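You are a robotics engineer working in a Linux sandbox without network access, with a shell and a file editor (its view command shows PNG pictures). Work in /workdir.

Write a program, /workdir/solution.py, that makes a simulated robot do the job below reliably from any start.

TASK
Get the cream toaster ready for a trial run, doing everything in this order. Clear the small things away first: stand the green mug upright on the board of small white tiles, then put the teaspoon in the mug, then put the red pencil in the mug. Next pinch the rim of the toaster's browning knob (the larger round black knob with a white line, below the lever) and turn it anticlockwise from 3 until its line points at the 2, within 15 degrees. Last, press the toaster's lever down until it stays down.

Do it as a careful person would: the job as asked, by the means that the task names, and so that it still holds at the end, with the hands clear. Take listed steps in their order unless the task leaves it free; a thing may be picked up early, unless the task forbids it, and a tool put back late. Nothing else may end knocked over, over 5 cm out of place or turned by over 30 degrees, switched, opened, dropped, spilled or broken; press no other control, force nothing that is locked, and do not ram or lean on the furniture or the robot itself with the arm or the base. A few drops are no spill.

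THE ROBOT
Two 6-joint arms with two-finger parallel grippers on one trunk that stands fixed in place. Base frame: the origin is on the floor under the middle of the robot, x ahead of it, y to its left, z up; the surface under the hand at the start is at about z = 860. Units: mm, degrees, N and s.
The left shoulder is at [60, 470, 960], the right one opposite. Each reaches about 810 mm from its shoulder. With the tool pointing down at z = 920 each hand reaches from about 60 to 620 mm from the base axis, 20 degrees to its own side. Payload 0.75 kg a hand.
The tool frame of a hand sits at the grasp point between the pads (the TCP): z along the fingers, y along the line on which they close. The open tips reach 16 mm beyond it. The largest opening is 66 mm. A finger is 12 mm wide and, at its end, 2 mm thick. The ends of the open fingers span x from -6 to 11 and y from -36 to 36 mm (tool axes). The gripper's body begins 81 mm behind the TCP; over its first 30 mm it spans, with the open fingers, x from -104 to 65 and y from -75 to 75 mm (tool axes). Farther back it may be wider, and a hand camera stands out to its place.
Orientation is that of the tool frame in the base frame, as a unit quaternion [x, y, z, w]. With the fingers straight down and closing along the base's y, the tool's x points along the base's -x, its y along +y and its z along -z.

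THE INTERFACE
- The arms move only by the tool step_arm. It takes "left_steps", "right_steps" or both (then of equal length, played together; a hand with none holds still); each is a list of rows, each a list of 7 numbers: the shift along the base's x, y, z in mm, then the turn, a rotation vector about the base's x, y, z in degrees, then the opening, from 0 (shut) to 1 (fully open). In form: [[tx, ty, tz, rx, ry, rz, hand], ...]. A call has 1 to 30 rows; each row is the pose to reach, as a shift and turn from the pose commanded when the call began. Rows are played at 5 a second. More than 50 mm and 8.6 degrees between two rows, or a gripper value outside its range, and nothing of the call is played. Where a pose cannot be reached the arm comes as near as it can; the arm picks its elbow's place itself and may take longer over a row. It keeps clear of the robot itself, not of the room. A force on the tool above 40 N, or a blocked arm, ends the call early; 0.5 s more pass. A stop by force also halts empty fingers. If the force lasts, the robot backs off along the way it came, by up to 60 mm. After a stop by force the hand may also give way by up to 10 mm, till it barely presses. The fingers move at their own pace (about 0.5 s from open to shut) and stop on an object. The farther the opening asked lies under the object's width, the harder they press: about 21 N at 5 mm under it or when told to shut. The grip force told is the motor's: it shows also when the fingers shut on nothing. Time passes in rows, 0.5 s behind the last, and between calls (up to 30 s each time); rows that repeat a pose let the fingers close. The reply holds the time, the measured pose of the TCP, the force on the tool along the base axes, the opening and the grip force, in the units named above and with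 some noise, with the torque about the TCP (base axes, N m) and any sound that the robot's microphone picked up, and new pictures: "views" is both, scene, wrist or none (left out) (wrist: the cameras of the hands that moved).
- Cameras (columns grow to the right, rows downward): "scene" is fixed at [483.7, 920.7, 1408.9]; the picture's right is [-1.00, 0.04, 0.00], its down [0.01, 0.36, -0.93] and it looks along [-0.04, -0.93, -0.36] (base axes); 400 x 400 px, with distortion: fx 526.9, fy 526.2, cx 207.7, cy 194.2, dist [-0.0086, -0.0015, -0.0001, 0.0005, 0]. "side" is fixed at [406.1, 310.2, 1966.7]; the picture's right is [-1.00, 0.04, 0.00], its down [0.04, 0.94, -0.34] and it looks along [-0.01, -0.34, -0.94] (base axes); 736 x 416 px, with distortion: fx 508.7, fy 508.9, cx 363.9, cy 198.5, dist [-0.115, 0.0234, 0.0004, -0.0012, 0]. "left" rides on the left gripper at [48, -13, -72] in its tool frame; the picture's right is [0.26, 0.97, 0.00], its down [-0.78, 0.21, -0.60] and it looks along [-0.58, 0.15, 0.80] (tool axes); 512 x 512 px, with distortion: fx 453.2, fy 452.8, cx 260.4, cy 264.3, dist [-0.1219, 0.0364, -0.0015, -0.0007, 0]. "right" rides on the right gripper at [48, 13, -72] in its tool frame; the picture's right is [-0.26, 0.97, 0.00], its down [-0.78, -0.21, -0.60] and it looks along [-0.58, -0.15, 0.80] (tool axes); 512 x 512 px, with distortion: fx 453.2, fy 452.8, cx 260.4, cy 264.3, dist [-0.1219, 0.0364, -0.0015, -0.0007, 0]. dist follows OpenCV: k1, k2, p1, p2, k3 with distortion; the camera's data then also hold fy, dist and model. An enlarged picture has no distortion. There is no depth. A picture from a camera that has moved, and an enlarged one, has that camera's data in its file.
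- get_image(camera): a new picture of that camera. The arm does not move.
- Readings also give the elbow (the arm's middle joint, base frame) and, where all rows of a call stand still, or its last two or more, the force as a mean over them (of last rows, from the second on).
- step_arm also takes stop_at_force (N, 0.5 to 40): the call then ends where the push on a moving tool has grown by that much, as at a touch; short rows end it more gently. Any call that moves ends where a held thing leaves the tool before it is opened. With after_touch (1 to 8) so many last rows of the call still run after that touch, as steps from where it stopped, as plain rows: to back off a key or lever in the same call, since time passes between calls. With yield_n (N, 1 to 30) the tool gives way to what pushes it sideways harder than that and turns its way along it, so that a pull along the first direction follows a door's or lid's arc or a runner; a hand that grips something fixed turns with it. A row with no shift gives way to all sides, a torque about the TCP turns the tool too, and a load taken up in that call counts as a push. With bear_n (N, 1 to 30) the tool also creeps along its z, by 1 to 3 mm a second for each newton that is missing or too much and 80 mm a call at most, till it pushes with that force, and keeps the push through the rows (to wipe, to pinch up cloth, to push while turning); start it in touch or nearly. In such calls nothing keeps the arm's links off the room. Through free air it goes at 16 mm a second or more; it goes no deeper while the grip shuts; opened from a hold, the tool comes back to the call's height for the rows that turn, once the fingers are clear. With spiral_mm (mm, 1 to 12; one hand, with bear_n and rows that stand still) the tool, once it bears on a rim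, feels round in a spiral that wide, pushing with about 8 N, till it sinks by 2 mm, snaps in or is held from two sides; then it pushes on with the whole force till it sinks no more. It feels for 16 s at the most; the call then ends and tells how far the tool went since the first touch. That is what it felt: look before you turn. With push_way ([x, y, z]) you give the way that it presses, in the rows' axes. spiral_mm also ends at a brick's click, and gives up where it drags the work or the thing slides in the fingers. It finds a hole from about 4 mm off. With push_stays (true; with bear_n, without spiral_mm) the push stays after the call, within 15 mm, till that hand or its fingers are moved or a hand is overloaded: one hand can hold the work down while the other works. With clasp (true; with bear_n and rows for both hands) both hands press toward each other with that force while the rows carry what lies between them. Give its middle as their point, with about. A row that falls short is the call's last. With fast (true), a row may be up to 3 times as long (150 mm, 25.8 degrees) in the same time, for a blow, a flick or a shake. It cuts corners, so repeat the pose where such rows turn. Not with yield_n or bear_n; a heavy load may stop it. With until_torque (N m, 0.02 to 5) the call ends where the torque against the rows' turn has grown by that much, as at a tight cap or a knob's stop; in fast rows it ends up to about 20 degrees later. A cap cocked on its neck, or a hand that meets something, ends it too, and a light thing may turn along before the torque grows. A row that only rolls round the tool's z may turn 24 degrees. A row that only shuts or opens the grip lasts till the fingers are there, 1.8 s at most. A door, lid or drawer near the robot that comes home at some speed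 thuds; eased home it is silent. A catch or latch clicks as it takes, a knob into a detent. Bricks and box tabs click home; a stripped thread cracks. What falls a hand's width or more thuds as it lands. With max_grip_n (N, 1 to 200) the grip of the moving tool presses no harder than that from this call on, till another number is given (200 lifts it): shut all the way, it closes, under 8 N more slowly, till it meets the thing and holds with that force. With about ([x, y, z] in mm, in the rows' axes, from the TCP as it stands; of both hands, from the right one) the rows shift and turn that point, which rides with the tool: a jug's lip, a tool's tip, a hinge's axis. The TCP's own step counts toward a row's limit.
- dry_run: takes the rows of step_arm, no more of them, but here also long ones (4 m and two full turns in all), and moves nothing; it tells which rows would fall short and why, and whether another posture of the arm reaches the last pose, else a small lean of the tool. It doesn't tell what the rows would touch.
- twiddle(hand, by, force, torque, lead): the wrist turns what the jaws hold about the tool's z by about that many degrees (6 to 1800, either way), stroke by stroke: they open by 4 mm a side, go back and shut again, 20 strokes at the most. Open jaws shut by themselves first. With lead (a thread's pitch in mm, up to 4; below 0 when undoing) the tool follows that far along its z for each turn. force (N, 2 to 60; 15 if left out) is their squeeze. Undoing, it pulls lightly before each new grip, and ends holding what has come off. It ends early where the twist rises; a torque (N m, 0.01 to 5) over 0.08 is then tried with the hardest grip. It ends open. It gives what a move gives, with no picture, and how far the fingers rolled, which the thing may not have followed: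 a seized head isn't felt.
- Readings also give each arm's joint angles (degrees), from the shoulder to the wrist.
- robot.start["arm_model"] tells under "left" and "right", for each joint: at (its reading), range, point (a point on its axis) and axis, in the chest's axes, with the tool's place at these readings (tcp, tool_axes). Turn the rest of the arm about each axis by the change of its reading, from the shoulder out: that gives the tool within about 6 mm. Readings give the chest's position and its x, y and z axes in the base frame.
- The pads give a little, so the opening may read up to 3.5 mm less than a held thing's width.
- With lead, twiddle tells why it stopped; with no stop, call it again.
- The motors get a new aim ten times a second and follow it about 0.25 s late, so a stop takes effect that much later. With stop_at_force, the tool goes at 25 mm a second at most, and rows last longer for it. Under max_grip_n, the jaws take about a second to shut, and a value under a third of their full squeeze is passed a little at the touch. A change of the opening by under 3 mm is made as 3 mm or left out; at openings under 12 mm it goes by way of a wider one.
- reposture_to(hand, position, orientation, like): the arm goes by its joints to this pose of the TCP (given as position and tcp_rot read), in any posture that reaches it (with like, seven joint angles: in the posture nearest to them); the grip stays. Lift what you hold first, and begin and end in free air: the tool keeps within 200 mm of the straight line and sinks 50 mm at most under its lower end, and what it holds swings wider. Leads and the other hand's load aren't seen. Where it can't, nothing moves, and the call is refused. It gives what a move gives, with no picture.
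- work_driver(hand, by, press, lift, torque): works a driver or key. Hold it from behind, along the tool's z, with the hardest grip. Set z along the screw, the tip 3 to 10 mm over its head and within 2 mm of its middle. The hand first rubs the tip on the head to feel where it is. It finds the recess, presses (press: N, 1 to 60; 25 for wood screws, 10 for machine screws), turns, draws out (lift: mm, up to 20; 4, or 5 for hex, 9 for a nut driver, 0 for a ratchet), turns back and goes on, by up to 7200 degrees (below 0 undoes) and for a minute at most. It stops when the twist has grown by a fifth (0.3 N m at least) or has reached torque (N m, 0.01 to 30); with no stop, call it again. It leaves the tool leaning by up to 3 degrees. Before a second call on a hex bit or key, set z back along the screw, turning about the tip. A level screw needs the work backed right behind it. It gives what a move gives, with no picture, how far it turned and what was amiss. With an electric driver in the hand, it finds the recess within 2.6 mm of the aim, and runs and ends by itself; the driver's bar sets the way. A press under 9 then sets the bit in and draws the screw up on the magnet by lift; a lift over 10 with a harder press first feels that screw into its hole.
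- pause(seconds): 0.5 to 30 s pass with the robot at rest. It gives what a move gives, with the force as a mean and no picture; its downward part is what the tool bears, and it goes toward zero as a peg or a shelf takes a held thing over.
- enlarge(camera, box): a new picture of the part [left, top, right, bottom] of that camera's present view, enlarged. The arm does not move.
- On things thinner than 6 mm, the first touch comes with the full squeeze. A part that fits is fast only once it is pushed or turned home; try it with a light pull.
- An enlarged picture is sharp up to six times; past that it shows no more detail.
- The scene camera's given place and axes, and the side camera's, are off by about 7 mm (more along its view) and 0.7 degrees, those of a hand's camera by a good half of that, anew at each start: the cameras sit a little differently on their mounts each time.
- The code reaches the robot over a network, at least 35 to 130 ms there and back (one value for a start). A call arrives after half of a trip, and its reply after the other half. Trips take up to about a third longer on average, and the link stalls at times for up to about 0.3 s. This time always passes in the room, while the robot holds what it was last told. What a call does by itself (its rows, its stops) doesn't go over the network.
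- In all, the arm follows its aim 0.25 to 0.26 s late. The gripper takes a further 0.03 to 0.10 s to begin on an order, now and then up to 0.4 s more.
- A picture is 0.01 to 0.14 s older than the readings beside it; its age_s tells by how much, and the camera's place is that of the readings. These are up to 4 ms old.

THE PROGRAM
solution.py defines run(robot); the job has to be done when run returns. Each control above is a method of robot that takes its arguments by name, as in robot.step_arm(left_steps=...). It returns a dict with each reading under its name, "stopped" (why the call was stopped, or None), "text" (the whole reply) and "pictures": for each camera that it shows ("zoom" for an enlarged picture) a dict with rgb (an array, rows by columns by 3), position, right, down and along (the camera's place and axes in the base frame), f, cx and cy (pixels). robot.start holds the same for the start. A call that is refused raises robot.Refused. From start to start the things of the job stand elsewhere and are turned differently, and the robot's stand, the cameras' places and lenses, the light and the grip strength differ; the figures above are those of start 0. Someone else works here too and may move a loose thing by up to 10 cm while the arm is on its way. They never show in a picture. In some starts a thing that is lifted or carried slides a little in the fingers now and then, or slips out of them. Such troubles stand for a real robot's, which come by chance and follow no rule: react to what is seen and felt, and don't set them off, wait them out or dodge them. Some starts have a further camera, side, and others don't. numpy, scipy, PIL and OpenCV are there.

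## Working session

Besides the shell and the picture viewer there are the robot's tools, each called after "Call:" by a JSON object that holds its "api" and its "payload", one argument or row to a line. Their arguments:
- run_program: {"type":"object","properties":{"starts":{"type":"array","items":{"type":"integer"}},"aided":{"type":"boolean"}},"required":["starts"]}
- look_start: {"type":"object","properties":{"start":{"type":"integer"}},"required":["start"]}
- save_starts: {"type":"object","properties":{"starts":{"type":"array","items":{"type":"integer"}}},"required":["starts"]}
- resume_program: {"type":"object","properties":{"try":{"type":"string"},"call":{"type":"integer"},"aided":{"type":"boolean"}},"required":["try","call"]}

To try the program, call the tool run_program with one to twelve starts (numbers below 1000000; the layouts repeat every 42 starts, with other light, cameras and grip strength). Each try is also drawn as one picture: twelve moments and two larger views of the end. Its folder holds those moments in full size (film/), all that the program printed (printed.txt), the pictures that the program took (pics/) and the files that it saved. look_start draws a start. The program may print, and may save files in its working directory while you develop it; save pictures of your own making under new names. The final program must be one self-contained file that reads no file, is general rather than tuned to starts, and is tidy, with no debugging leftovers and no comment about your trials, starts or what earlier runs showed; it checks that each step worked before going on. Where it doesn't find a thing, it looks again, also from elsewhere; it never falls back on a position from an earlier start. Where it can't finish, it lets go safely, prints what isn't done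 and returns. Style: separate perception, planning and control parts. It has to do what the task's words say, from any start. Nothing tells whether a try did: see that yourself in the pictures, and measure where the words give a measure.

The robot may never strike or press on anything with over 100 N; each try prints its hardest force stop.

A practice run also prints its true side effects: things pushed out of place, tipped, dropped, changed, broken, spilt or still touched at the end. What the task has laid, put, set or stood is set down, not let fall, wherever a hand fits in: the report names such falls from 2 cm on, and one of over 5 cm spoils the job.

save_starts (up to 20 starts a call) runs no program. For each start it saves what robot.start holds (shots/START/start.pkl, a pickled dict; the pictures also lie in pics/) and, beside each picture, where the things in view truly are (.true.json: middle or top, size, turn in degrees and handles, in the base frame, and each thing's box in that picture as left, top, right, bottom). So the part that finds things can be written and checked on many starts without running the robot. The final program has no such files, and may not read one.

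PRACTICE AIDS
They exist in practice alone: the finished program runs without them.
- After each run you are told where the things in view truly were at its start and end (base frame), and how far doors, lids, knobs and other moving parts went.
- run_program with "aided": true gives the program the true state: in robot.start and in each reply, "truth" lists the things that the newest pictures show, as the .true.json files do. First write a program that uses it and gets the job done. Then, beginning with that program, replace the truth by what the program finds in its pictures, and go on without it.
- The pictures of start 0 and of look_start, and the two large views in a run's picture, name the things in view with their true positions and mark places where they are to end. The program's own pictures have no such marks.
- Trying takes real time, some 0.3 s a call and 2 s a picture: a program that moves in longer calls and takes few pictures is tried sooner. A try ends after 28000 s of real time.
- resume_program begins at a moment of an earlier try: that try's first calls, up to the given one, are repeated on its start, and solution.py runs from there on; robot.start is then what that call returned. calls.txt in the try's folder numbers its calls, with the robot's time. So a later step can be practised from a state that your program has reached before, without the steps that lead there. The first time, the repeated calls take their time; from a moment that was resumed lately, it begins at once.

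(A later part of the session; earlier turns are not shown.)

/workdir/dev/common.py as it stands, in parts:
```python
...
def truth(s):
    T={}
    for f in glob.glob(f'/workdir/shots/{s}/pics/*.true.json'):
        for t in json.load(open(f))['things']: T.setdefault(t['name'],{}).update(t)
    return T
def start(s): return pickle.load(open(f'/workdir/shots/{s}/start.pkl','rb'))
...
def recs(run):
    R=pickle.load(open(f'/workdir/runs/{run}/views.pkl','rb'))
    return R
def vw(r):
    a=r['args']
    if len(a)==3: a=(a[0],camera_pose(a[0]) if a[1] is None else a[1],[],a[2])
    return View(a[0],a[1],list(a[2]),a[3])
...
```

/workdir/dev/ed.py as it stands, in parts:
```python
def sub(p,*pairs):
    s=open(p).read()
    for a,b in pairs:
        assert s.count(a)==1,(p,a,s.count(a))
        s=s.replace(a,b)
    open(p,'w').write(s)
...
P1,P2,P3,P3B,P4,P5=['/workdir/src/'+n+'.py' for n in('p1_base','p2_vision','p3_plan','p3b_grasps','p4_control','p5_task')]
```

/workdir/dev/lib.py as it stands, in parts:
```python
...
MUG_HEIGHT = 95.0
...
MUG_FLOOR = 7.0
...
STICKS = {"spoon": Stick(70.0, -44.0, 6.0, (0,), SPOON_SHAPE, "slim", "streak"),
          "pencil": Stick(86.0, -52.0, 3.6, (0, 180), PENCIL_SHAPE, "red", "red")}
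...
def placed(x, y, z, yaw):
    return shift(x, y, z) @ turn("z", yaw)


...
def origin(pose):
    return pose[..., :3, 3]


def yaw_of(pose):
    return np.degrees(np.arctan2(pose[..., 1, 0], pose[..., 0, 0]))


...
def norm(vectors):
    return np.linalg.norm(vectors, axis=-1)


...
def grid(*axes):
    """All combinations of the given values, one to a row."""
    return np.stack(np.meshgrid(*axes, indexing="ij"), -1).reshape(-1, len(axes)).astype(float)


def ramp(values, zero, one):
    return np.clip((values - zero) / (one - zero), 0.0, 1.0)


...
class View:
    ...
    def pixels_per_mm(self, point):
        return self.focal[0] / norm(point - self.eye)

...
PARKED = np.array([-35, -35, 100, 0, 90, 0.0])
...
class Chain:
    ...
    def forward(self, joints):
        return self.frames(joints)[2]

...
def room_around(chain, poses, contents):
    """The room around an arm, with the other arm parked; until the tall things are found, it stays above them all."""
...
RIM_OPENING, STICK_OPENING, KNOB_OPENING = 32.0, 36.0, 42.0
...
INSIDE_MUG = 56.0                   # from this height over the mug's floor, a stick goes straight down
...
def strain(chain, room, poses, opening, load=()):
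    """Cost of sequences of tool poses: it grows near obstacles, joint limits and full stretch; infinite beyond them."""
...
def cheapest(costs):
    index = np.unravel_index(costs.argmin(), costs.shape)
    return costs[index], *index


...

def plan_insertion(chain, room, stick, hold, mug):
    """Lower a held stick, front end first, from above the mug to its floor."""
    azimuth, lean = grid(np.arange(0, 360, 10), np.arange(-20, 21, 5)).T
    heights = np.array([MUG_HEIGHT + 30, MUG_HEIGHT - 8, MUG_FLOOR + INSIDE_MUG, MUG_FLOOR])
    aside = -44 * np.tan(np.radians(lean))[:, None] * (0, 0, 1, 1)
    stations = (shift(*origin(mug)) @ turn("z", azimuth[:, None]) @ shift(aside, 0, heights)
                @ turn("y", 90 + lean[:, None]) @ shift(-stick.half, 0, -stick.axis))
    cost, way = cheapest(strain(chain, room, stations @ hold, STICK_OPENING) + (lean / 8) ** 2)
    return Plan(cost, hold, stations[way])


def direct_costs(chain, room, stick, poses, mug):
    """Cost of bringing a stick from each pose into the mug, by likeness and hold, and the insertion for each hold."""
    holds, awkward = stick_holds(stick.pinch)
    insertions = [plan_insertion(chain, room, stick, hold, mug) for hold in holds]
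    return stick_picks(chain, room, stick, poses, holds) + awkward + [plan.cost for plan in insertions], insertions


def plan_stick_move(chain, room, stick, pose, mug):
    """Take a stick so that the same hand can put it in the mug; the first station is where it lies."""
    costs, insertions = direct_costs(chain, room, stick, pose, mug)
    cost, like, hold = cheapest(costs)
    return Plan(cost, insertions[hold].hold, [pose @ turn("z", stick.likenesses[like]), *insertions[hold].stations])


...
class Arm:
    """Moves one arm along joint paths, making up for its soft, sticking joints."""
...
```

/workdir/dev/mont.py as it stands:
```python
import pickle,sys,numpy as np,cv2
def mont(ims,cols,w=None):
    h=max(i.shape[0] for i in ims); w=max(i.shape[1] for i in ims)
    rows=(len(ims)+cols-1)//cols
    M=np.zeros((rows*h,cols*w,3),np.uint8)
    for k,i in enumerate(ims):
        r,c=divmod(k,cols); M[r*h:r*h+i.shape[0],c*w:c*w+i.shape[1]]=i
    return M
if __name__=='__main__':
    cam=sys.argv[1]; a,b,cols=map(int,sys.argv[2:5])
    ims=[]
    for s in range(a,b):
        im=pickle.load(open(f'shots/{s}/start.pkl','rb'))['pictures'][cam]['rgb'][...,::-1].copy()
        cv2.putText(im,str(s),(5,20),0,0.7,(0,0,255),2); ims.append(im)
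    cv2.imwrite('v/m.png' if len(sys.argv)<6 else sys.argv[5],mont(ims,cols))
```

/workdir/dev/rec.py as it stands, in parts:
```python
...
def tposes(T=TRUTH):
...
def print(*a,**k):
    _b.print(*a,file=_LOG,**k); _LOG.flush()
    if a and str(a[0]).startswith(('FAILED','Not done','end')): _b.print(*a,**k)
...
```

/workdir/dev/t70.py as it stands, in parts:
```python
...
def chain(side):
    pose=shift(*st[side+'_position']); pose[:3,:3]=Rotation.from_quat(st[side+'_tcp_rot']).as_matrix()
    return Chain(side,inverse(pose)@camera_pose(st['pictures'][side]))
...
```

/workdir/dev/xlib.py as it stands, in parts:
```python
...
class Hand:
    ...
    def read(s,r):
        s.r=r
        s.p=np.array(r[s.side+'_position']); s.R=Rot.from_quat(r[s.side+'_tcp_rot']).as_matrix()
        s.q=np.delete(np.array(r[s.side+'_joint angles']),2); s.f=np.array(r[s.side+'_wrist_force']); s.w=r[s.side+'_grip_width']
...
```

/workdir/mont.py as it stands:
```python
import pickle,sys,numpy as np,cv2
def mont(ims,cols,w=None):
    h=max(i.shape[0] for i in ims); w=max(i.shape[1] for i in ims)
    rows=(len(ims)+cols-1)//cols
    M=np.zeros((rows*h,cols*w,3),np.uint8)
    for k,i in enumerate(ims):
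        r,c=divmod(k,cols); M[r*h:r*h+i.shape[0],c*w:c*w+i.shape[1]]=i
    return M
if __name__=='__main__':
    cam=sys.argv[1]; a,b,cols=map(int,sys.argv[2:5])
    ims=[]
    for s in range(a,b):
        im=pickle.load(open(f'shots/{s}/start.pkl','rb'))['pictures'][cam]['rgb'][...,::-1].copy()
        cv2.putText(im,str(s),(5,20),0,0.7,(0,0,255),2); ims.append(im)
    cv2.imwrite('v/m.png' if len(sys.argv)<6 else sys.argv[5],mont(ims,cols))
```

```bash
cd /workdir && cat src/p4_control.py; cat dev/t72.py; cat dev/common.py; cat dev/sum.sh; cat final.sh; cat dev/rec.py dev/x6.py
```

```text
# ======================================================================================================
# Control
# ======================================================================================================

SAG = np.array([0.0, 0.17, 0.085, 0.5, 0.3, 0.0])          # degrees a joint gives per N m of weight
FRICTION = np.array([0.17, 0.52, 0.5, 0.16, 0.25, 0.18])   # degrees a moving joint trails its aim
LOADED_FRICTION = np.array([0.0, 0.06, 0.0, 0.0, 0.0, 0.0])
STRETCHED = 80.0                                           # elbow angle under which friction can read as a push
FEEL_STEP = 4.0
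PUSH_STEP = 7.0
HARDEST_PUSH = 65.0                                        # mm by which an aim may lie beyond what the tool touches


def stairs(start, end, heading, rise):
    """Postures, and the way each joint is pushed in them, that move shoulder and elbow by turns.

    When the two move against each other in a stretched arm, their friction reads as a large force on the tool.
    Here the one that raises the hand goes first, while the other is pushed the same way, too weakly to follow.
    """
    rising = 1 if heading[1] < 0 else 2
    up, down = heading.copy(), heading.copy()
    up[1:3], down[1:3] = -0.6, 0.6
    up[rising], down[3 - rising] = -1, 1
    corners = np.linspace(start, end, 2 + int(np.abs(end - start)[1:3].max() / rise))
    for last, goal in zip(corners, corners[1:]):
        high = last.copy()
        high[[rising, 4]] += (goal - last)[rising] * np.array([1, -1])
        yield from ((last, up), (high, up), (high, up), (high, down), (goal, down), (goal, down))


class Arm:
    """Moves one arm along joint paths, making up for its soft, sticking joints."""

    def __init__(self, robot, side):
        self.robot, self.side = robot, side
        self.reply = robot.start
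        self.chain = Chain(side, inverse(self._read_pose()) @ camera_pose(robot.start["pictures"][side]))
        self.opening = FULL_OPENING
        self.load = ()
        self.lean = np.zeros(6)
        self.heading = np.ones(6)
        self.trim = np.zeros((2, 6))
        self.wary_below = 0.0
        self.aim = None
        self.tints = []

    # -------------------------------------------------------------------------------------- readings

    def _read_pose(self):
        pose = shift(*self.reply[self.side + "_position"])
        pose[:3, :3] = Rotation.from_quat(self.reply[self.side + "_tcp_rot"]).as_matrix()
        return pose

    @property
    def readings(self):
        """Joint angles as the motors tell them; the tool's pose gives them more finely than their own list."""
        listed = np.delete(self.reply[self.side + "_joint angles"], 2)
        solved = self.chain.solve(self._read_pose())
        return solved if (np.abs(solved - listed) < 3).all() else listed

    @property
    def joints(self):
        return self.readings + self.chain.offsets

    @property
    def pose(self):
        return self.chain.forward(self.joints)

    @property
    def width(self):
        return self.reply[self.side + "_grip_width"]

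    def view(self):
        """A new picture from the hand's camera, with the fingers masked."""
        picture = self.robot.get_image(camera=self.side)["pictures"][self.side]
        fingers = [carry(self.pose, corners) for corners in finger_corners(self.width)]
        return View(picture, self.pose @ self.chain.mount, self.tints, fingers)

    def close_up(self, point, reach):
        """An enlarged picture of what the hand's camera shows within some reach of a point."""
        lens, camera = self.robot.start["pictures"][self.side], self.pose @ self.chain.mount
        x, y, depth = carry(inverse(camera), [point])[0]
        corners = (np.array([[-reach], [reach]]) + (x, y)) * lens["f"] / depth + (lens["cx"], lens["cy"])
        box = np.clip(corners, 0, lens["rgb"].shape[1::-1]).astype(int).ravel().tolist()
        return View(self.robot.enlarge(camera=self.side, box=box)["pictures"]["zoom"], camera, [])

    # -------------------------------------------------------------------------------------- commands

    def _call(self, control, **arguments):
        try:
            self.reply = control(**arguments)
        except self.robot.Refused as refusal:
            raise Setback(f"the {self.side} arm was refused a move: {refusal}") from refusal

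    def _known_aim(self):
        """The commanded pose; if it is not known, the pose that the arm is in is commanded first."""
        for _ in range(3):
            if self.aim is None:
                pose, posture = self._read_pose(), list(self.reply[self.side + "_joint angles"])
                self._call(self.robot.reposture_to, hand=self.side, position=origin(pose).tolist(), like=posture,
                           orientation=Rotation.from_matrix(pose[:3, :3]).as_quat().tolist())
                self.aim = None if self.reply["stopped"] else pose
        return self._read_pose() if self.aim is None else self.aim

    def _play(self, aims):
        """Play commanded poses as rows."""
        for part in np.split(np.array(aims), range(30, len(aims), 30)):
            rows = np.c_[step_between(self._known_aim(), part), np.full(len(part), self.opening / FULL_OPENING)]
            self._call(self.robot.step_arm, views="none", **{self.side + "_steps": rows.tolist()})
            trouble = self.reply["stopped"] or ("out of reach" if "out of reach" in self.reply["text"] else None)
            self.aim = None if trouble else part[-1]
            if trouble:
                self.load = () if "left the tool" in trouble else self.load
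                raise (Blocked if "force on the tool" in trouble else Setback)(f"the {self.side} arm reports: {trouble}")

    def _lag(self, joints, push):
        """How far each joint comes to rest from its aim, given the way it is pushed."""
        weight = self.chain.gravity(joints)
        learned = (self.trim[0] * (1 + push) + self.trim[1] * (1 - push)) / 2
        return SAG * weight - push * (FRICTION + LOADED_FRICTION * np.abs(weight)) + learned

    def _aims(self, goals, free):
        """The poses to command so that the joints pass through some postures."""
        aims, last = [self._known_aim()], self.joints
        for goal in goals:
            moving = np.abs(goal - last) > 0.06
            self.heading = np.where(moving, np.sign(goal - last), self.heading)
            by_turns = goal[2] < self.wary_below and self.heading[1] != self.heading[2]
            for joints, push in stairs(last, goal, self.heading, 2.5 if free else 0.8) if by_turns else [(goal, self.heading)]:
                previous = aims[-1]
                step = step_between(previous, self.chain.forward(joints - self.chain.offsets - self._lag(joints, push) + self.lean))
                parts = 1 + int(max(norm(step[:3]) / 48, norm(step[3:]) / 8.3))
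                aims += [stepped(previous, step * share) for share in np.arange(1, parts + 1) / parts]
            last = np.where(moving, goal, last)
        return aims[1:] + aims[-1:]

    def follow(self, path, speed=150.0, free=True):
        """Move along the corners of a joint path; in free air, learn from the miss.

        A stretched arm that is stopped by its own friction goes on by stairs, for as long as it gets ahead.
        """
        start = self.joints
        goals = eased(self.chain, np.vstack([start, path]), speed)
        rest, stalls = goals, 0
        while True:
            try:
                self._play(self._aims(rest, free))
                break
            except Blocked:
                reached = effort(self.joints, rest).argmin()
                rest, stalls = rest[reached:], stalls + (reached == 0)
                if stalls > 2 or self.joints[2] > STRETCHED:
                    raise
                self.wary_below = max(self.wary_below, self.joints[2] + 12)
        if free and not len(self.load):
            miss = 0.8 * np.clip(self.joints - goals[-1], -1, 1) * (np.abs(goals - start).max(0) > 0.06)
            self.trim = np.clip(self.trim + miss * [self.heading > 0, self.heading < 0], -1.5, 1.5)

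    def settle(self, goal, tolerance=1.0):
        """Correct the tool's pose in free air until it is at the goal."""
        for _ in range(4):
            miss = step_between(self.pose, goal)
            if norm(miss[:3]) < tolerance and norm(miss[3:]) < tolerance:
                return
            self.follow(plan_line(self.chain, self.pose, goal)[-1:])

    def glide(self, *goals, speed=70.0, free=True):
        """Move the tool in straight lines through some poses."""
        lines = [plan_line(self.chain, start, end)[1:] for start, end in zip((self.pose, *goals), goals)]
        self.follow(np.vstack(lines), speed, free)

    def feel_to(self, goal, way=(0, 0, -1), early=1.0, beyond=2.0):
        """Feel along a direction, from short of a pose, until the tool or its load meets something.

        The aim is left a little beyond the touch, or short of it; returns the shift from the pose to that aim.
        """
        def along(distance):
            return shift(*np.multiply(way, distance))

        def depth():
            return (origin(self.pose) - origin(goal)) @ way

        self.glide(along(-early) @ goal, speed=45.0, free=False)
        for aim in np.arange(FEEL_STEP - early, 13, FEEL_STEP):
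            before = depth()
            self.glide(along(aim) @ goal, free=False)
            print('    feel',aim,(depth()-before).round(1),depth().round(1))
            if depth() - before < FEEL_STEP / 2 and depth() < aim - 4.5:
                break
        offset = along(depth() + beyond)
        self.glide(offset @ goal, free=False)
        print('    eased',depth().round(1),self.reply[self.side+'_wrist_force'])
        return offset

    def push_down(self, start, travel):
        """Push straight down from a pose against a resistance, leaning ever harder, until the way ends."""
        try:
            for _ in range(30):
                depth = start[2, 3] - self.pose[2, 3]
                goal = self.chain.solve(shift(z=-depth - PUSH_STEP) @ start)
                self.follow(goal[None], 60.0, free=False)
                self.lean += 0.6 * (goal - self.joints)
                advance = start[2, 3] - self.pose[2, 3] - depth
                overreach = self.pose[2, 3] - self.chain.forward(goal + self.lean)[2, 3]
                print('   push',depth.round(1),advance.round(1),overreach.round(1),step_between(start,self.pose),self.reply[self.side+'_wrist_force'])
                if depth > travel + 12 or overreach > HARDEST_PUSH or (depth > travel - 5 and advance < 0.5):
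                    return
        finally:
            self.lean = np.zeros(6)

    def grip(self, opening):
        """Open or shut the fingers without moving the arm; returns the width that they come to."""
        self.opening = opening
        try:
            self._play([self._known_aim()] * 3)
        except Blocked:
            self._play([self._known_aim()] * 3)
        return self.width

from common import *
import io,contextlib
ims=[]
for run in sys.argv[1:]:
    R=recs(run)
    for i,r in enumerate(R):
        if 'poses' in r:
            a,b=vw(R[i-1]),vw(r); st=STICKS[r['stick']]
            with contextlib.redirect_stdout(io.StringIO()): d=stick_droop(st,(a,b),r['poses'])
            im=b.rgb[...,::-1].astype(np.uint8).copy(); ch=cv2.cvtColor((b.cues['change']*255).astype(np.uint8),cv2.COLOR_GRAY2BGR)
            for pose in r['poses']:
                p=b.project(carry(pose@drooped(st,d or 0),[(-st.half,0,st.axis),(st.half,0,st.axis)])).astype(int)
                cv2.line(ch,tuple(p[0].tolist()),tuple(p[1].tolist()),(0,0,255),1)
            cv2.putText(ch,'%s %s'%(run[-3:],None if d is None else round(d,1)),(10,500),0,1.2,(0,255,0),2)
            ims.append(cv2.resize(np.vstack([im,ch]),(230,460),interpolation=cv2.INTER_AREA))
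while len(ims)%7: ims.append(0*ims[0])
cv2.imwrite('/workdir/v/a.png',np.vstack([np.hstack(ims[i:i+7]) for i in range(0,len(ims),7)]))
import sys,json,glob,pickle,time
sys.path.insert(0,'/workdir/dev')
from lib import *
from mont import mont
np.set_printoptions(precision=1,suppress=True,linewidth=200)
def truth(s):
    T={}
    for f in glob.glob(f'/workdir/shots/{s}/pics/*.true.json'):
        for t in json.load(open(f))['things']: T.setdefault(t['name'],{}).update(t)
    return T
def start(s): return pickle.load(open(f'/workdir/shots/{s}/start.pkl','rb'))
def tposes(T):
    P={}
    if 'mug' in T: t=T['mug']; P['mug']=placed(*t['centre'][:2],t['foot_top_z'][0],t['yaw'])@shift(-19)
    if 'tile sample board' in T: t=T['tile sample board']; P['board']=placed(*t['centre'][:2],882,t['yaw'])
    for a,b in(('spoon','teaspoon'),('pencil','pencil')):
        if b in T: t=T[b]; P[a]=placed(*t['centre'][:2],860,t['yaw'])
    if 'toaster browning dial' in T: P['toaster']=placed(*T['toaster browning dial']['centre'][:2],860,0)
    elif 'toaster lever' in T: h=T['toaster lever']['handles'][0]; P['toaster']=placed(h[0]+9.5,h[1]-30,860,0)
    return P
def recs(run):
    R=pickle.load(open(f'/workdir/runs/{run}/views.pkl','rb'))
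    return R
def vw(r):
    a=r['args']
    if len(a)==3: a=(a[0],camera_pose(a[0]) if a[1] is None else a[1],[],a[2])
    return View(a[0],a[1],list(a[2]),a[3])
def sv(p): return View(p,camera_pose(p),[])
def bgr(v): return np.ascontiguousarray(v.rgb[...,::-1]).astype('u1')
def rect(v,pose,xr,yr,S=4,plane='xy'):
    a,b=np.meshgrid(np.arange(*xr,1/S),np.arange(*yr,1/S)[::-1]); z=0*a
    P={'xy':(a,b,z),'xz':(a,z,b),'yz':(z,-a,b)}[plane]
    uv=v.project(carry(pose,np.stack(P,-1).reshape(-1,3))).reshape(a.shape+(2,)).astype('f4')
    return cv2.remap(bgr(v),uv,None,cv2.INTER_CUBIC)
def ticks(im,xr,yr,S=4,d=10):
    for t in range(int(np.ceil(xr[0]/d))*d,int(xr[1]),d):
        x=int((t-xr[0])*S); im[::4,x]=(0,0,255) if t==0 else (255,120,0); cv2.putText(im,str(t),(x+1,9),0,.33,(0,0,255))
    for t in range(int(np.ceil(yr[0]/d))*d,int(yr[1]),d):
        y=min(int((yr[1]-t)*S),im.shape[0]-1); im[y,::4]=(0,0,255) if t==0 else (255,120,0); cv2.putText(im,str(t),(0,y-1),0,.33,(0,0,255))
    return im
#!/bin/bash
# events of runs: sum.sh 017
for d in /workdir/runs/$1_start*; do echo "## $(basename $d)"; grep -e "!!" -e MOVED -e SLIP -e Setback -e FAILED -e "^end" -e SETBACK -e "^  inside" -e "peek down" -e "knob [0-9N]" -e "see board" $d/log.txt | sed -e 's/step_arm stopped in //; s/the force on the tool passed its limit.*/FORCE/; s/the held thing left the tool.*/SLIP/; s/  */ /g; s/ F \[[^]]*\]//; s/peek //; s/\.0\b//g' | grep -v -e "MOVED spoon.*tilt [0-9][0-9]" | sed -e "s, hands.*,,; s,v[0-9]*[lr]* ,,; s, d[0-9]* el.*,," | cut -c1-170 | tr '\n' ';'; echo; done
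#!/bin/bash
# the program without development lines -> solution.py
cd /workdir; cat src/p1_base.py src/p2_vision.py src/p3_plan.py src/p3b_grasps.py src/p4_control.py src/p5_task.py | grep -v -E "^\s*(report\(|peek\(|print\(')" > solution.py; python -c "import solution"; rm -rf __pycache__; wc -l solution.py

# ---- development recorder
import pickle as _pickle, time as _time
np.set_printoptions(precision=1,suppress=True,linewidth=200)
REC=[]; TRUTH={}
JOB=[]; FREE={}
def _truth(r,n=0):
    held=JOB[0].held.name if JOB and JOB[0].held else None
    if held: FREE[held]=n
    for t in r.get('truth') or []:
        o=TRUTH.get(t['name']); k={'teaspoon':'spoon'}.get(t['name'],t['name'])
        if o and 'centre' in o and 'centre' in t and o['n']>FREE.get(k,-9)+1 and k!='toaster lever' and norm(np.array(t['centre'])-o['centre'])>6:
            print('   MOVED',k,o['centre'],t['centre'],'calls',o['n'],n,'tilt',t.get('tilt'),'hands',r.get('left_position'),r.get('right_position'))
        TRUTH[t['name']]=dict(t,n=n)
def tposes(T=TRUTH):
    P={}
    if 'mug' in T: t=T['mug']; P['mug']=placed(*t['centre'][:2],t['foot_top_z'][0],t['yaw'])@shift(-19)
    if 'tile sample board' in T: t=T['tile sample board']; P['board']=placed(*t['centre'][:2],882,t['yaw'])
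    for a,b in(('spoon','teaspoon'),('pencil','pencil')):
        if b in T: t=T[b]; P[a]=placed(*t['centre'][:2],860,t['yaw'])
    if 'toaster browning dial' in T: P['toaster']=placed(*T['toaster browning dial']['centre'][:2],860,0)
    elif 'toaster lever' in T: h=T['toaster lever']['handles'][0]; P['toaster']=placed(h[0]+9.5,h[1]-30,860,0)
    return P
class Rec:
    def __init__(s,robot): s.r=robot; s.start=robot.start; s.Refused=robot.Refused; s.n=0; s.t=0; _truth(robot.start)
    def __getattr__(s,k):
        def f(**kw):
            r=getattr(s.r,k)(**kw); s.n+=1; s.t=r.get('time',s.t); _truth(r,s.n); s.last=r
            if r.get('stopped') or 'out of reach' in r['text']: print('   !! call',s.n,k,str(r.get('stopped'))[:75],[l for l in r['text'].split('\n') if 'reach' in l])
            if 'force on' in str(r.get('stopped')): sd='left' if 'left hand' in r['stopped'] else 'right'; print('      at',r[sd+'_position'],r[sd+'_joint angles'],r[sd+'_wrist_force'],r['stopped'][75:230])
            if 'left the tool' in str(r.get('stopped')): print('   SLIP',JOB[0].held and JOB[0].held.name,r.get(JOB[0].active.side+'_position'),[(k,t['centre'],t.get('tilt')) for k,t in TRUTH.items() if k in('mug','teaspoon','pencil') and t['n']==s.n])
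            snd=[l for l in r['text'].split('\n') if 'sound' in l.lower() or 'heard' in l.lower()]
            if snd: print('   ~~ call',s.n,snd)
            return r
        return f
_vi=View.__init__
def _init(s,picture,pose,tints,hidden=()):
    t0=list(tints); _vi(s,picture,pose,tints,hidden); s.idx=len(REC)
    import sys; names=[]; f=sys._getframe(1)
    while f is not None and len(names)<6: names.append(f.f_code.co_name); f=f.f_back
    REC.append(dict(args=(picture,pose,t0,hidden),truth=dict(TRUTH),by=names))
View.__init__=_init
def dump(): _pickle.dump(REC,open('views.pkl','wb'))

def _err(name,pose):
    P=tposes()
    if pose is None or name not in P: return None
    d=step_between(P[name],pose); y=wrapped(yaw_of(pose)-yaw_of(P[name]))
    return np.r_[d[:3],wrapped(2*y)/2 if name in('pencil','board') else y]
def report(name,view,pose,score):
    d=view.eye-origin(pose) if pose is not None else np.ones(3)
    print('   see',name,'v%d%s'%(view.idx,getattr(view,'side','s')[0]),'%.2f'%score,'d%.0f el%.0f'%(norm(d),np.degrees(np.arcsin(d[2]/norm(d)))),_err(name.split()[-1],pose))
PEEK=False
def peek(job,arm,tag,goal=None):
    if not PEEK: return
    v=arm.view(); name,hold,*_=job.held; t=TRUTH[{'spoon':'teaspoon'}.get(name,name)]
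    c={'mug':(19,0,47.5),'spoon':(0,0,7),'pencil':(0,0,3.6)}[name]
    d=carry(inverse(arm.pose),[t['centre']])[0]-carry(inverse(hold),[c])[0]
    print('   peek',tag,'v%d'%v.idx,'w',arm.width,'F',np.round(arm.reply[arm.side+'_wrist_force']),'inhand',d,'z',t['foot_top_z'],'tilt',t.get('tilt'))
_av=Arm.view
def _view(s,*a,**k):
    v=_av(s,*a,**k); v.side=s.side; REC[v.idx].update(side=s.side,readings=s.readings,offsets=s.chain.offsets.copy(),mount=s.chain.mount,nominal=s.chain.nominal_mount,width=s.width); return v
Arm.view=_view

import builtins as _b
_LOG=open('log.txt','w')
def print(*a,**k):
    _b.print(*a,file=_LOG,**k); _LOG.flush()
    if a and str(a[0]).startswith(('FAILED','Not done','end')): _b.print(*a,**k)
def in_mug(name):
    t=TRUTH['teaspoon' if name=='spoon' else name]; m=origin(tposes()['mug']); d=np.array(t['centre'])-m
    return norm(d[:2])<35 and d[2]>45
def run(robot):
    global PEEK; PEEK=False
    robot=Rec(robot); job=Job(robot); JOB.append(job)
    try:
        for what,attempt,check in job.steps():
            print('==',what,robot.n,robot.t)
            if not job.achieve(attempt,check): print('FAILED'); break
            if 'bear' in what: print('   board',_err('board',job.poses['board']),[a.chain.offsets for a in job.arms])
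        job.clear_hands(); print('end',robot.n,robot.t)
    except Setback as x: print('SETBACK',x)
    finally: dump()
```

```bash
cd /workdir/dev && cat > t73.py <<'EOF'
from common import *
import io,contextlib
ims=[]
def change(before,after):
    d=np.log(cv2.GaussianBlur(after.rgb,(0,0),1.5)+15)-np.log(cv2.GaussianBlur(before.rgb,(0,0),1.5)+15)
    d=d-np.median(d,(0,1))
    return np.abs(d).max(-1)
for run in sys.argv[1:]:
    R=recs(run)
    for i,r in enumerate(R):
        if 'poses' in r:
            a,b=vw(R[i-1]),vw(r); st=STICKS[r['stick']]
            c=change(a,b)
            p=r['poses'][1]; ray=origin(p)-b.eye; ray/=norm(ray)
            print(run,r['stick'],b.rgb.shape,'gain',np.median(np.log((b.rgb+15)/(a.rgb+15)),(0,1))*100,'noise',np.percentile(c,(50,75))*100,'side-on %.2f'%abs(ray@p[:3,1]),'ray',ray*10,'eye',b.eye,'px/mm %.1f'%b.pixels_per_mm(origin(p)))
            im=b.rgb[...,::-1].astype(np.uint8).copy(); ch=cv2.cvtColor((ramp(c,0.03,0.2)*255).astype(np.uint8),cv2.COLOR_GRAY2BGR)
            ims.append(cv2.resize(np.vstack([im,ch]),(270,540),interpolation=cv2.INTER_AREA))
while len(ims)%6: ims.append(0*ims[0])
cv2.imwrite('/workdir/v/a.png',np.vstack([np.hstack(ims[i:i+6]) for i in range(0,len(ims),6)]))
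EOF
python t73.py 045_start{130,141,142,143,144,145}
```

```text
045_start130 spoon (512, 512, 3) gain [-5.2 -5.2 -5.1] noise [0.8 2.9] side-on 0.82 ray [ 2.3  9.5 -2. ] eye [ 236.9 -536.4 1243.1] px/mm 1.9
045_start130 pencil (512, 512, 3) gain [6.9 6.9 6.8] noise [1.1 3.7] side-on 0.39 ray [ 2.2  9.6 -1.9] eye [ 238.8 -538.2 1241.2] px/mm 1.9
045_start141 spoon (512, 512, 3) gain [1.7 1.7 1.7] noise [1.  2.7] side-on 0.83 ray [ 1.9  9.6 -2.1] eye [ 236.7 -541.3 1248.9] px/mm 1.9
045_start141 pencil (512, 512, 3) gain [2.8 2.9 2.9] noise [0.8 2.2] side-on 0.83 ray [ 1.9  9.6 -1.9] eye [ 237.4 -542.3 1246.8] px/mm 1.9
045_start142 spoon (512, 512, 3) gain [1.4 1.4 1.5] noise [0.6 1.7] side-on 0.85 ray [ 1.8  9.6 -2.1] eye [ 242.1 -551.3 1248.3] px/mm 1.9
045_start142 pencil (512, 512, 3) gain [-2.  -2.1 -2.2] noise [0.8 2.3] side-on 0.16 ray [ 1.7  9.7 -1.9] eye [ 239.3 -552.4 1247.4] px/mm 1.9
045_start143 spoon (512, 512, 3) gain [-12.4 -12.4 -12.4] noise [1.  4.6] side-on 0.17 ray [ 1.8  9.6 -2.2] eye [ 242.1 -534.2 1244.1] px/mm 1.9
045_start143 pencil (512, 512, 3) gain [13.5 13.5 13.6] noise [1.  3.7] side-on 0.84 ray [ 1.9  9.6 -1.8] eye [ 242.1 -536.  1244.1] px/mm 1.9
045_start144 spoon (512, 512, 3) gain [1.7 1.7 1.8] noise [0.9 2.9] side-on 0.84 ray [ 1.9  9.6 -2.1] eye [ 239.1 -549.  1249.9] px/mm 1.9
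045_start144 spoon (512, 512, 3) gain [7.8 7.8 7.9] noise [0.9 2.6] side-on 0.84 ray [ 1.8  9.6 -2.1] eye [ 239.1 -549.  1249.9] px/mm 1.9
045_start144 pencil (512, 512, 3) gain [0. 0. 0.] noise [1.  3.3] side-on 0.84 ray [ 2.   9.6 -1.9] eye [ 235.4 -547.6 1248.1] px/mm 1.9
045_start145 spoon (512, 512, 3) gain [5.  5.  4.9] noise [0.8 2.3] side-on 0.18 ray [ 1.9  9.6 -2.2] eye [ 242.1 -535.6 1246.8] px/mm 1.9
045_start145 pencil (512, 512, 3) gain [6.5 6.6 6.6] noise [1.1 2.8] side-on 0.84 ray [ 3.6 -8.7 -3.3] eye [ 222.6  566.5 1229.9] px/mm 1.9
```

View /workdir/v/a.png

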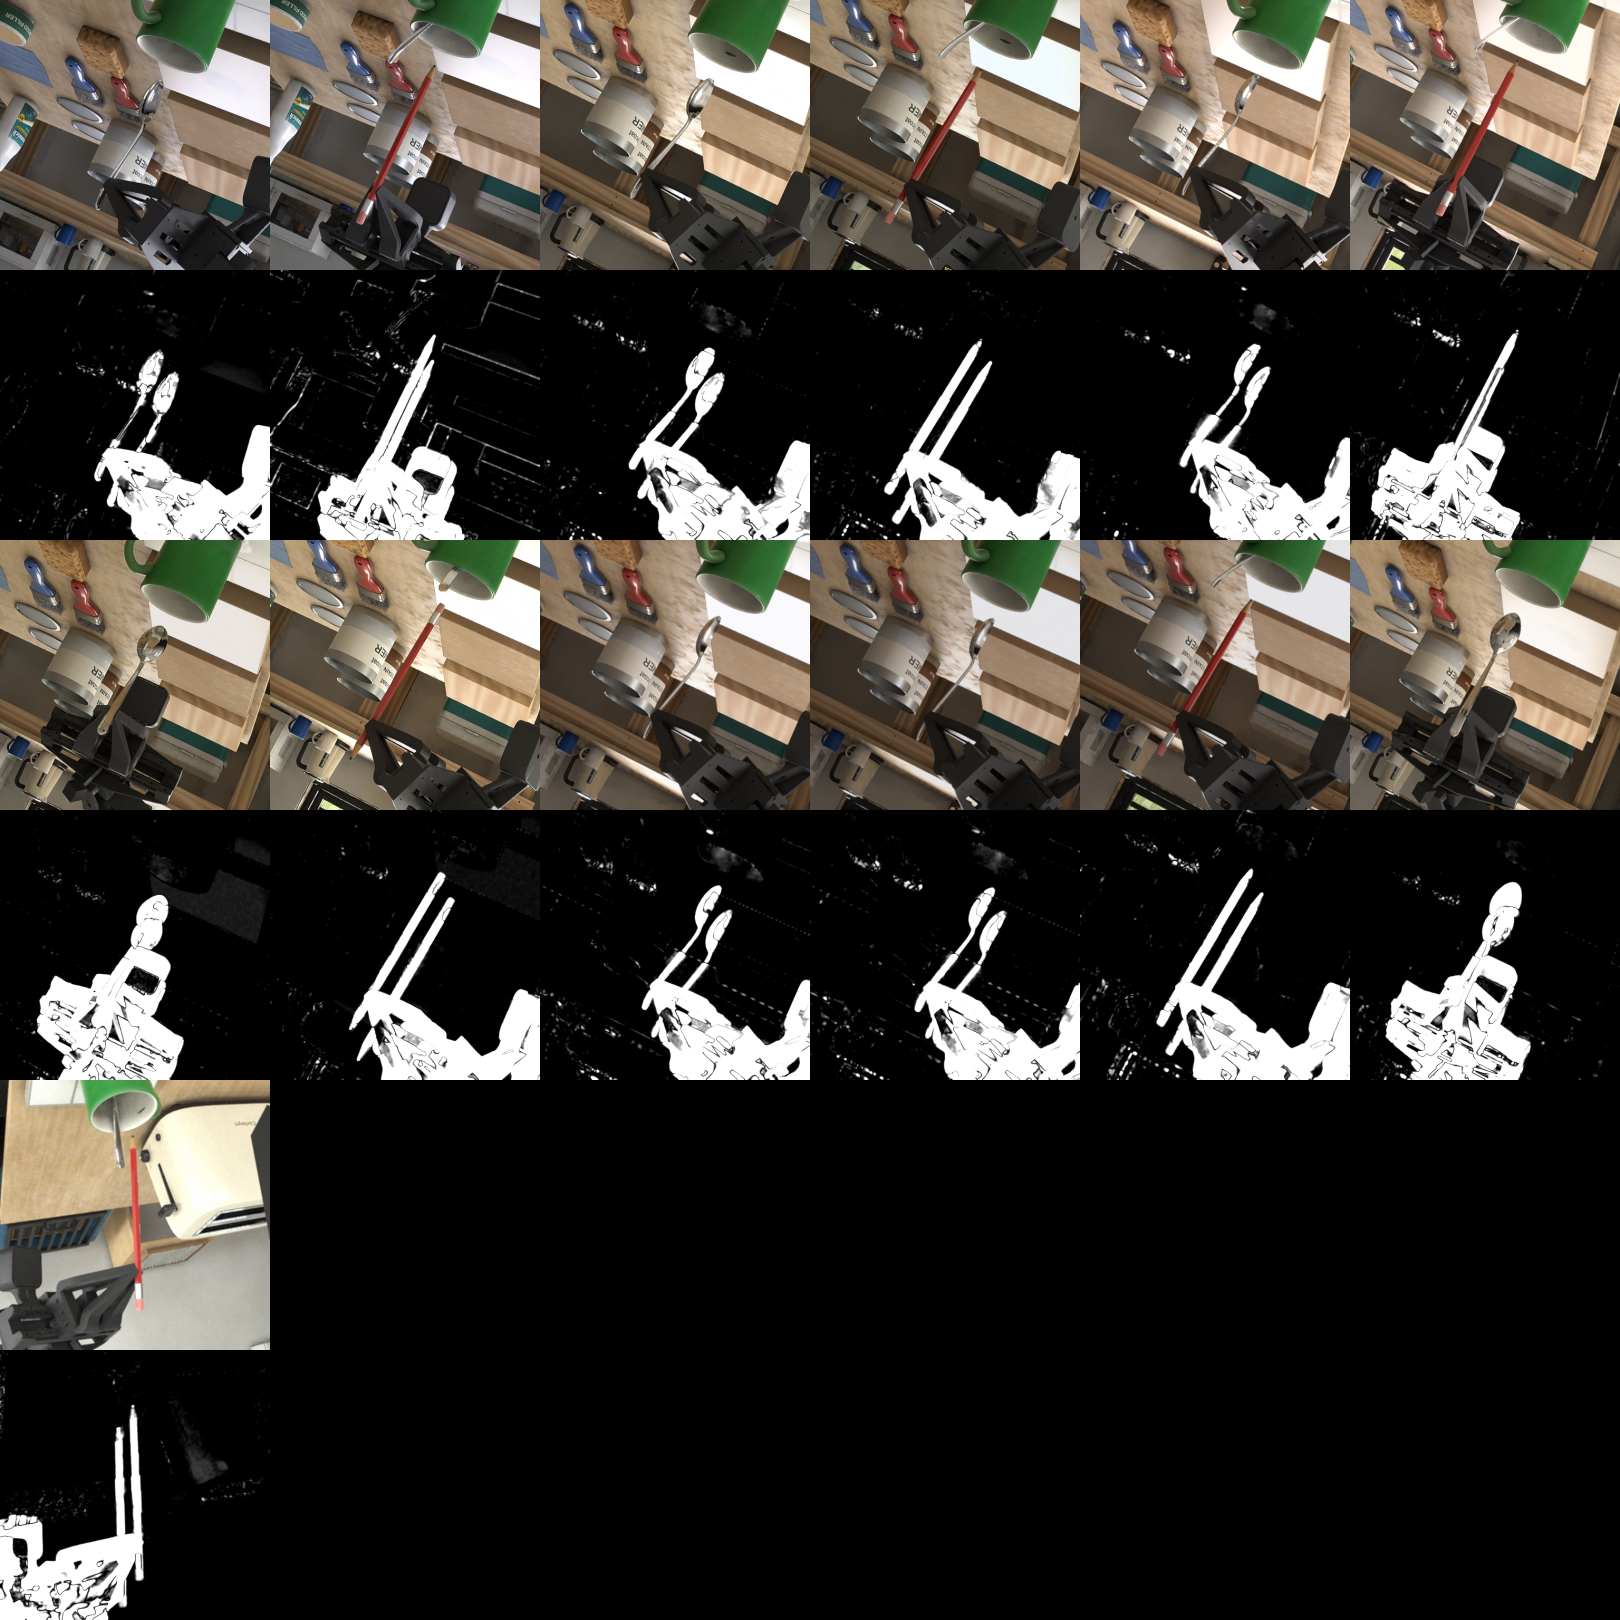

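```bash
cd /workdir/dev && cat ed.py && cat ../build.sh && cp -r ../src src_before_sideon && cat > e90.py <<'EOF'
from ed import *
sub(P3B,('''    """Lower a held stick, front end first, from above the mug to its floor."""
    azimuth, lean = grid(np.arange(0, 360, 10), np.arange(-20, 21, 5)).T
    heights = np.array([MUG_HEIGHT + 30, MUG_HEIGHT - 8, MUG_FLOOR + INSIDE_MUG, MUG_FLOOR])
    aside = -44 * np.tan(np.radians(lean))[:, None] * (0, 0, 1, 1)
''','''    """Bring a held stick over the mug, side-on to the other hand's camera, and lower it front end first to the floor."""
    azimuth, lean = grid(np.arange(0, 360, 10), np.arange(-20, 21, 5)).T
    heights = np.array([MUG_HEIGHT + 40, MUG_HEIGHT + 30, MUG_HEIGHT - 8, MUG_FLOOR + INSIDE_MUG, MUG_FLOOR])
    aside = (38, 0, 0, 0, 0) - 44 * np.tan(np.radians(lean))[:, None] * (0, 0, 0, 1, 1)
'''),('''    cost, way = cheapest(strain(chain, room, stations @ hold, STICK_OPENING) + (lean / 8) ** 2)
''','''    sight_line = origin(mug) - origin(chain.forward(PARKED)) * (1, -1, 1)
    end_on = ramp(np.abs(stations[:, 0, :3, 1] @ sight_line) / norm(sight_line), 0.7, 0.3)
    cost, way = cheapest(strain(chain, room, stations @ hold, STICK_OPENING) + (lean / 8) ** 2 + 20 * end_on)
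'''))
EOF
python e90.py; cd ..; ./build.sh dev/rec.py dev/x6.py; cd dev; cat > t74.py <<'EOF'
from common import *
import lib
S=start(0)
class RB: start=S
chains=[Arm(RB,s).chain for s in('left','right')]
src=open('/workdir/dev/src_before_sideon/p3b_grasps.py').read()
old=src[src.index('def plan_insertion'):src.index('def direct_costs')]
new=lib.plan_insertion; ns=dict(vars(lib)); exec(old,ns); old=ns['plan_insertion']
for s in range(40):
    try: P=tposes(truth(s))
    except Exception as e: continue
    if not all(k in P for k in('board','toaster','spoon','pencil')): continue
    P['mug']=placed(*origin(P['board']),P['mug'] is not None and yaw_of(P['mug'])) if 'mug' in P else placed(*origin(P['board']),0)
    out=[]
    for name,cont in(('spoon',set()),('pencil',{'spoon'})):
        for f in(old,new):
            lib.plan_insertion=f
            pl=[(c,plan_stick_move(c,room_around(c,P,cont),STICKS[name],P[name],P['mug'])) for c in chains]
            c,p=min(pl,key=lambda x:x[1].cost)
            sl=origin(P['mug'])-origin(c.forward(PARKED))*(1,-1,1)
            out.append('%s %4.0f so %.2f'%('R' if c.sign>0 else 'L',p.cost,abs(p.stations[-1][:3,1]@sl)/norm(sl)))
    print(s,origin(P['board'])[:2],' | '.join(out))
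EOF
python t74.py
```

```text
def sub(p,*pairs):
    s=open(p).read()
    for a,b in pairs:
        assert s.count(a)==1,(p,a,s.count(a))
        s=s.replace(a,b)
    open(p,'w').write(s)
def between(p,a,b,new):
    s=open(p).read(); i=s.index(a); j=s.index(b,i) if b else len(s)
    open(p,'w').write(s[:i]+new+s[j:])
P1,P2,P3,P3B,P4,P5=['/workdir/src/'+n+'.py' for n in('p1_base','p2_vision','p3_plan','p3b_grasps','p4_control','p5_task')]
#!/bin/bash
# usage: build.sh [extra file]  -> solution.py
cd /workdir; BASE="src/p1_base.py src/p2_vision.py src/p3_plan.py src/p3b_grasps.py src/p4_control.py src/p5_task.py"
cat $BASE ${@} > solution.py; cat $BASE > dev/lib.py
0 [397. 157.] R   31 so 0.78 | R   32 so 0.78 | R   47 so 0.78 | R   48 so 0.78
1 [412. 313.] L   26 so 0.32 | L   27 so 0.73 | L  inf so 0.47 | L  inf so 0.82
2 [425. 310.] L  inf so 0.49 | L  inf so 0.82 | L  inf so 0.82 | L  inf so 0.82
3 [373. 206.] L  inf so 0.14 | L  inf so 0.93 | R   61 so 0.68 | R   63 so 0.68
4 [420. 236.] R   79 so 0.72 | R   80 so 0.72 | R  123 so 0.72 | R  124 so 0.72
5 [433. 341.] L   26 so 0.49 | L   26 so 0.72 | L  inf so 0.62 | L  inf so 0.82
6 [359. 217.] R   36 so 0.66 | R   39 so 0.66 | R   67 so 0.66 | R   70 so 0.66
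7 [430. 264.] L  inf so 0.81 | L  inf so 0.88 | L  inf so 0.50 | L  inf so 0.88
8 [350. 250.] L  inf so 0.11 | L  inf so 0.90 | R  101 so 0.64 | R  105 so 0.64
9 [398. 342.] L   71 so 0.31 | L   73 so 0.74 | L   35 so 0.74 | L   36 so 0.74
10 [420. 302.] L   26 so 0.72 | L   27 so 0.72 | L  inf so 0.48 | L  inf so 0.89
11 [421. 301.] L  inf so 0.82 | L  inf so 0.82 | L   59 so 0.82 | L   59 so 0.82
12 [420. 306.] L   40 so 0.33 | L   40 so 0.72 | L  inf so 0.82 | L  inf so 0.82
13 [378. 241.] L   50 so 0.83 | L   51 so 0.83 | R   96 so 0.38 | R   98 so 0.67
14 [372. 335.] L   29 so 0.28 | L   30 so 0.76 | L  inf so 0.44 | L  inf so 0.85
15 [384. 250.] L   26 so 0.15 | L   27 so 0.83 | R  132 so 0.40 | R  145 so 0.68
16 [371. 248.] L  inf so 0.90 | L  inf so 0.90 | R  100 so 0.37 | R  105 so 0.66
17 [384. 250.] L   38 so 0.15 | L   38 so 0.83 | R  114 so 0.40 | R  126 so 0.68
18 [380. 250.] L   25 so 0.14 | L   26 so 0.83 | R  108 so 0.39 | R  119 so 0.67
19 [387. 226.] L   25 so 0.15 | L   26 so 0.89 | R   84 so 0.69 | R   86 so 0.69
20 [372. 286.] L  inf so 0.84 | L  inf so 0.84 | L  inf so 0.29 | L  inf so 0.90
21 [410. 272.] L  inf so 0.82 | L  inf so 0.89 | L  inf so 0.48 | L  inf so 0.89
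22 [401. 289.] L  inf so 0.32 | L  inf so 0.82 | L  inf so 0.82 | L  inf so 0.89
23 [470. 305.] L   37 so 0.69 | L   38 so 0.79 | L  inf so 0.79 | L  inf so 0.79
24 [353. 250.] L   26 so 0.84 | L   27 so 0.84 | R   98 so 0.64 | R  102 so 0.64
25 [366. 166.] R   29 so 0.21 | R   30 so 0.75 | R   43 so 0.35 | R   46 so 0.68
26 [394. 331.] L   26 so 0.31 | L   26 so 0.74 | L   41 so 0.74 | L   42 so 0.84
27 [438. 201.] R   56 so 0.47 | R   59 so 0.80 | R   94 so 0.47 | R   97 so 0.80
28 [388. 250.] R   79 so 0.40 | R   87 so 0.68 | R  124 so 0.40 | R  136 so 0.68
29 [379. 347.] L   38 so 0.64 | L   40 so 0.75 | L  inf so 0.44 | L  inf so 0.84
30 [357. 218.] L  inf so 0.12 | L  inf so 0.93 | L   32 so 0.90 | L   33 so 0.90
31 [402. 181.] R   84 so 0.41 | R   88 so 0.71 | R   66 so 0.41 | R   69 so 0.71
32 [411.  61.] R   25 so 0.88 | R   25 so 0.88 | R   32 so 0.25 | R   33 so 0.88
33 [356. 250.] L   33 so 0.84 | L   34 so 0.84 | R   98 so 0.35 | R  102 so 0.64
34 [420. 252.] L   47 so 0.18 | L   47 so 0.81 | L  inf so 0.88 | L  inf so 0.88
35 [389. 266.] L   26 so 0.15 | L   27 so 0.83 | L  inf so 0.31 | L  inf so 0.89
36 [420. 366.] L   26 so 0.62 | L   28 so 0.73 | L  inf so 0.73 | L  inf so 0.83
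37 [369. 370.] L  inf so 0.43 | L  inf so 0.76 | L  inf so 0.76 | L  inf so 0.85
38 [411.  83.] L  inf so 0.21 | L  inf so 0.92 | R   34 so 0.26 | R   35 so 0.85
39 [380.  16.] R   24 so 0.04 | R   25 so 0.89 | R   34 so 0.04 | R   35 so 0.89
```

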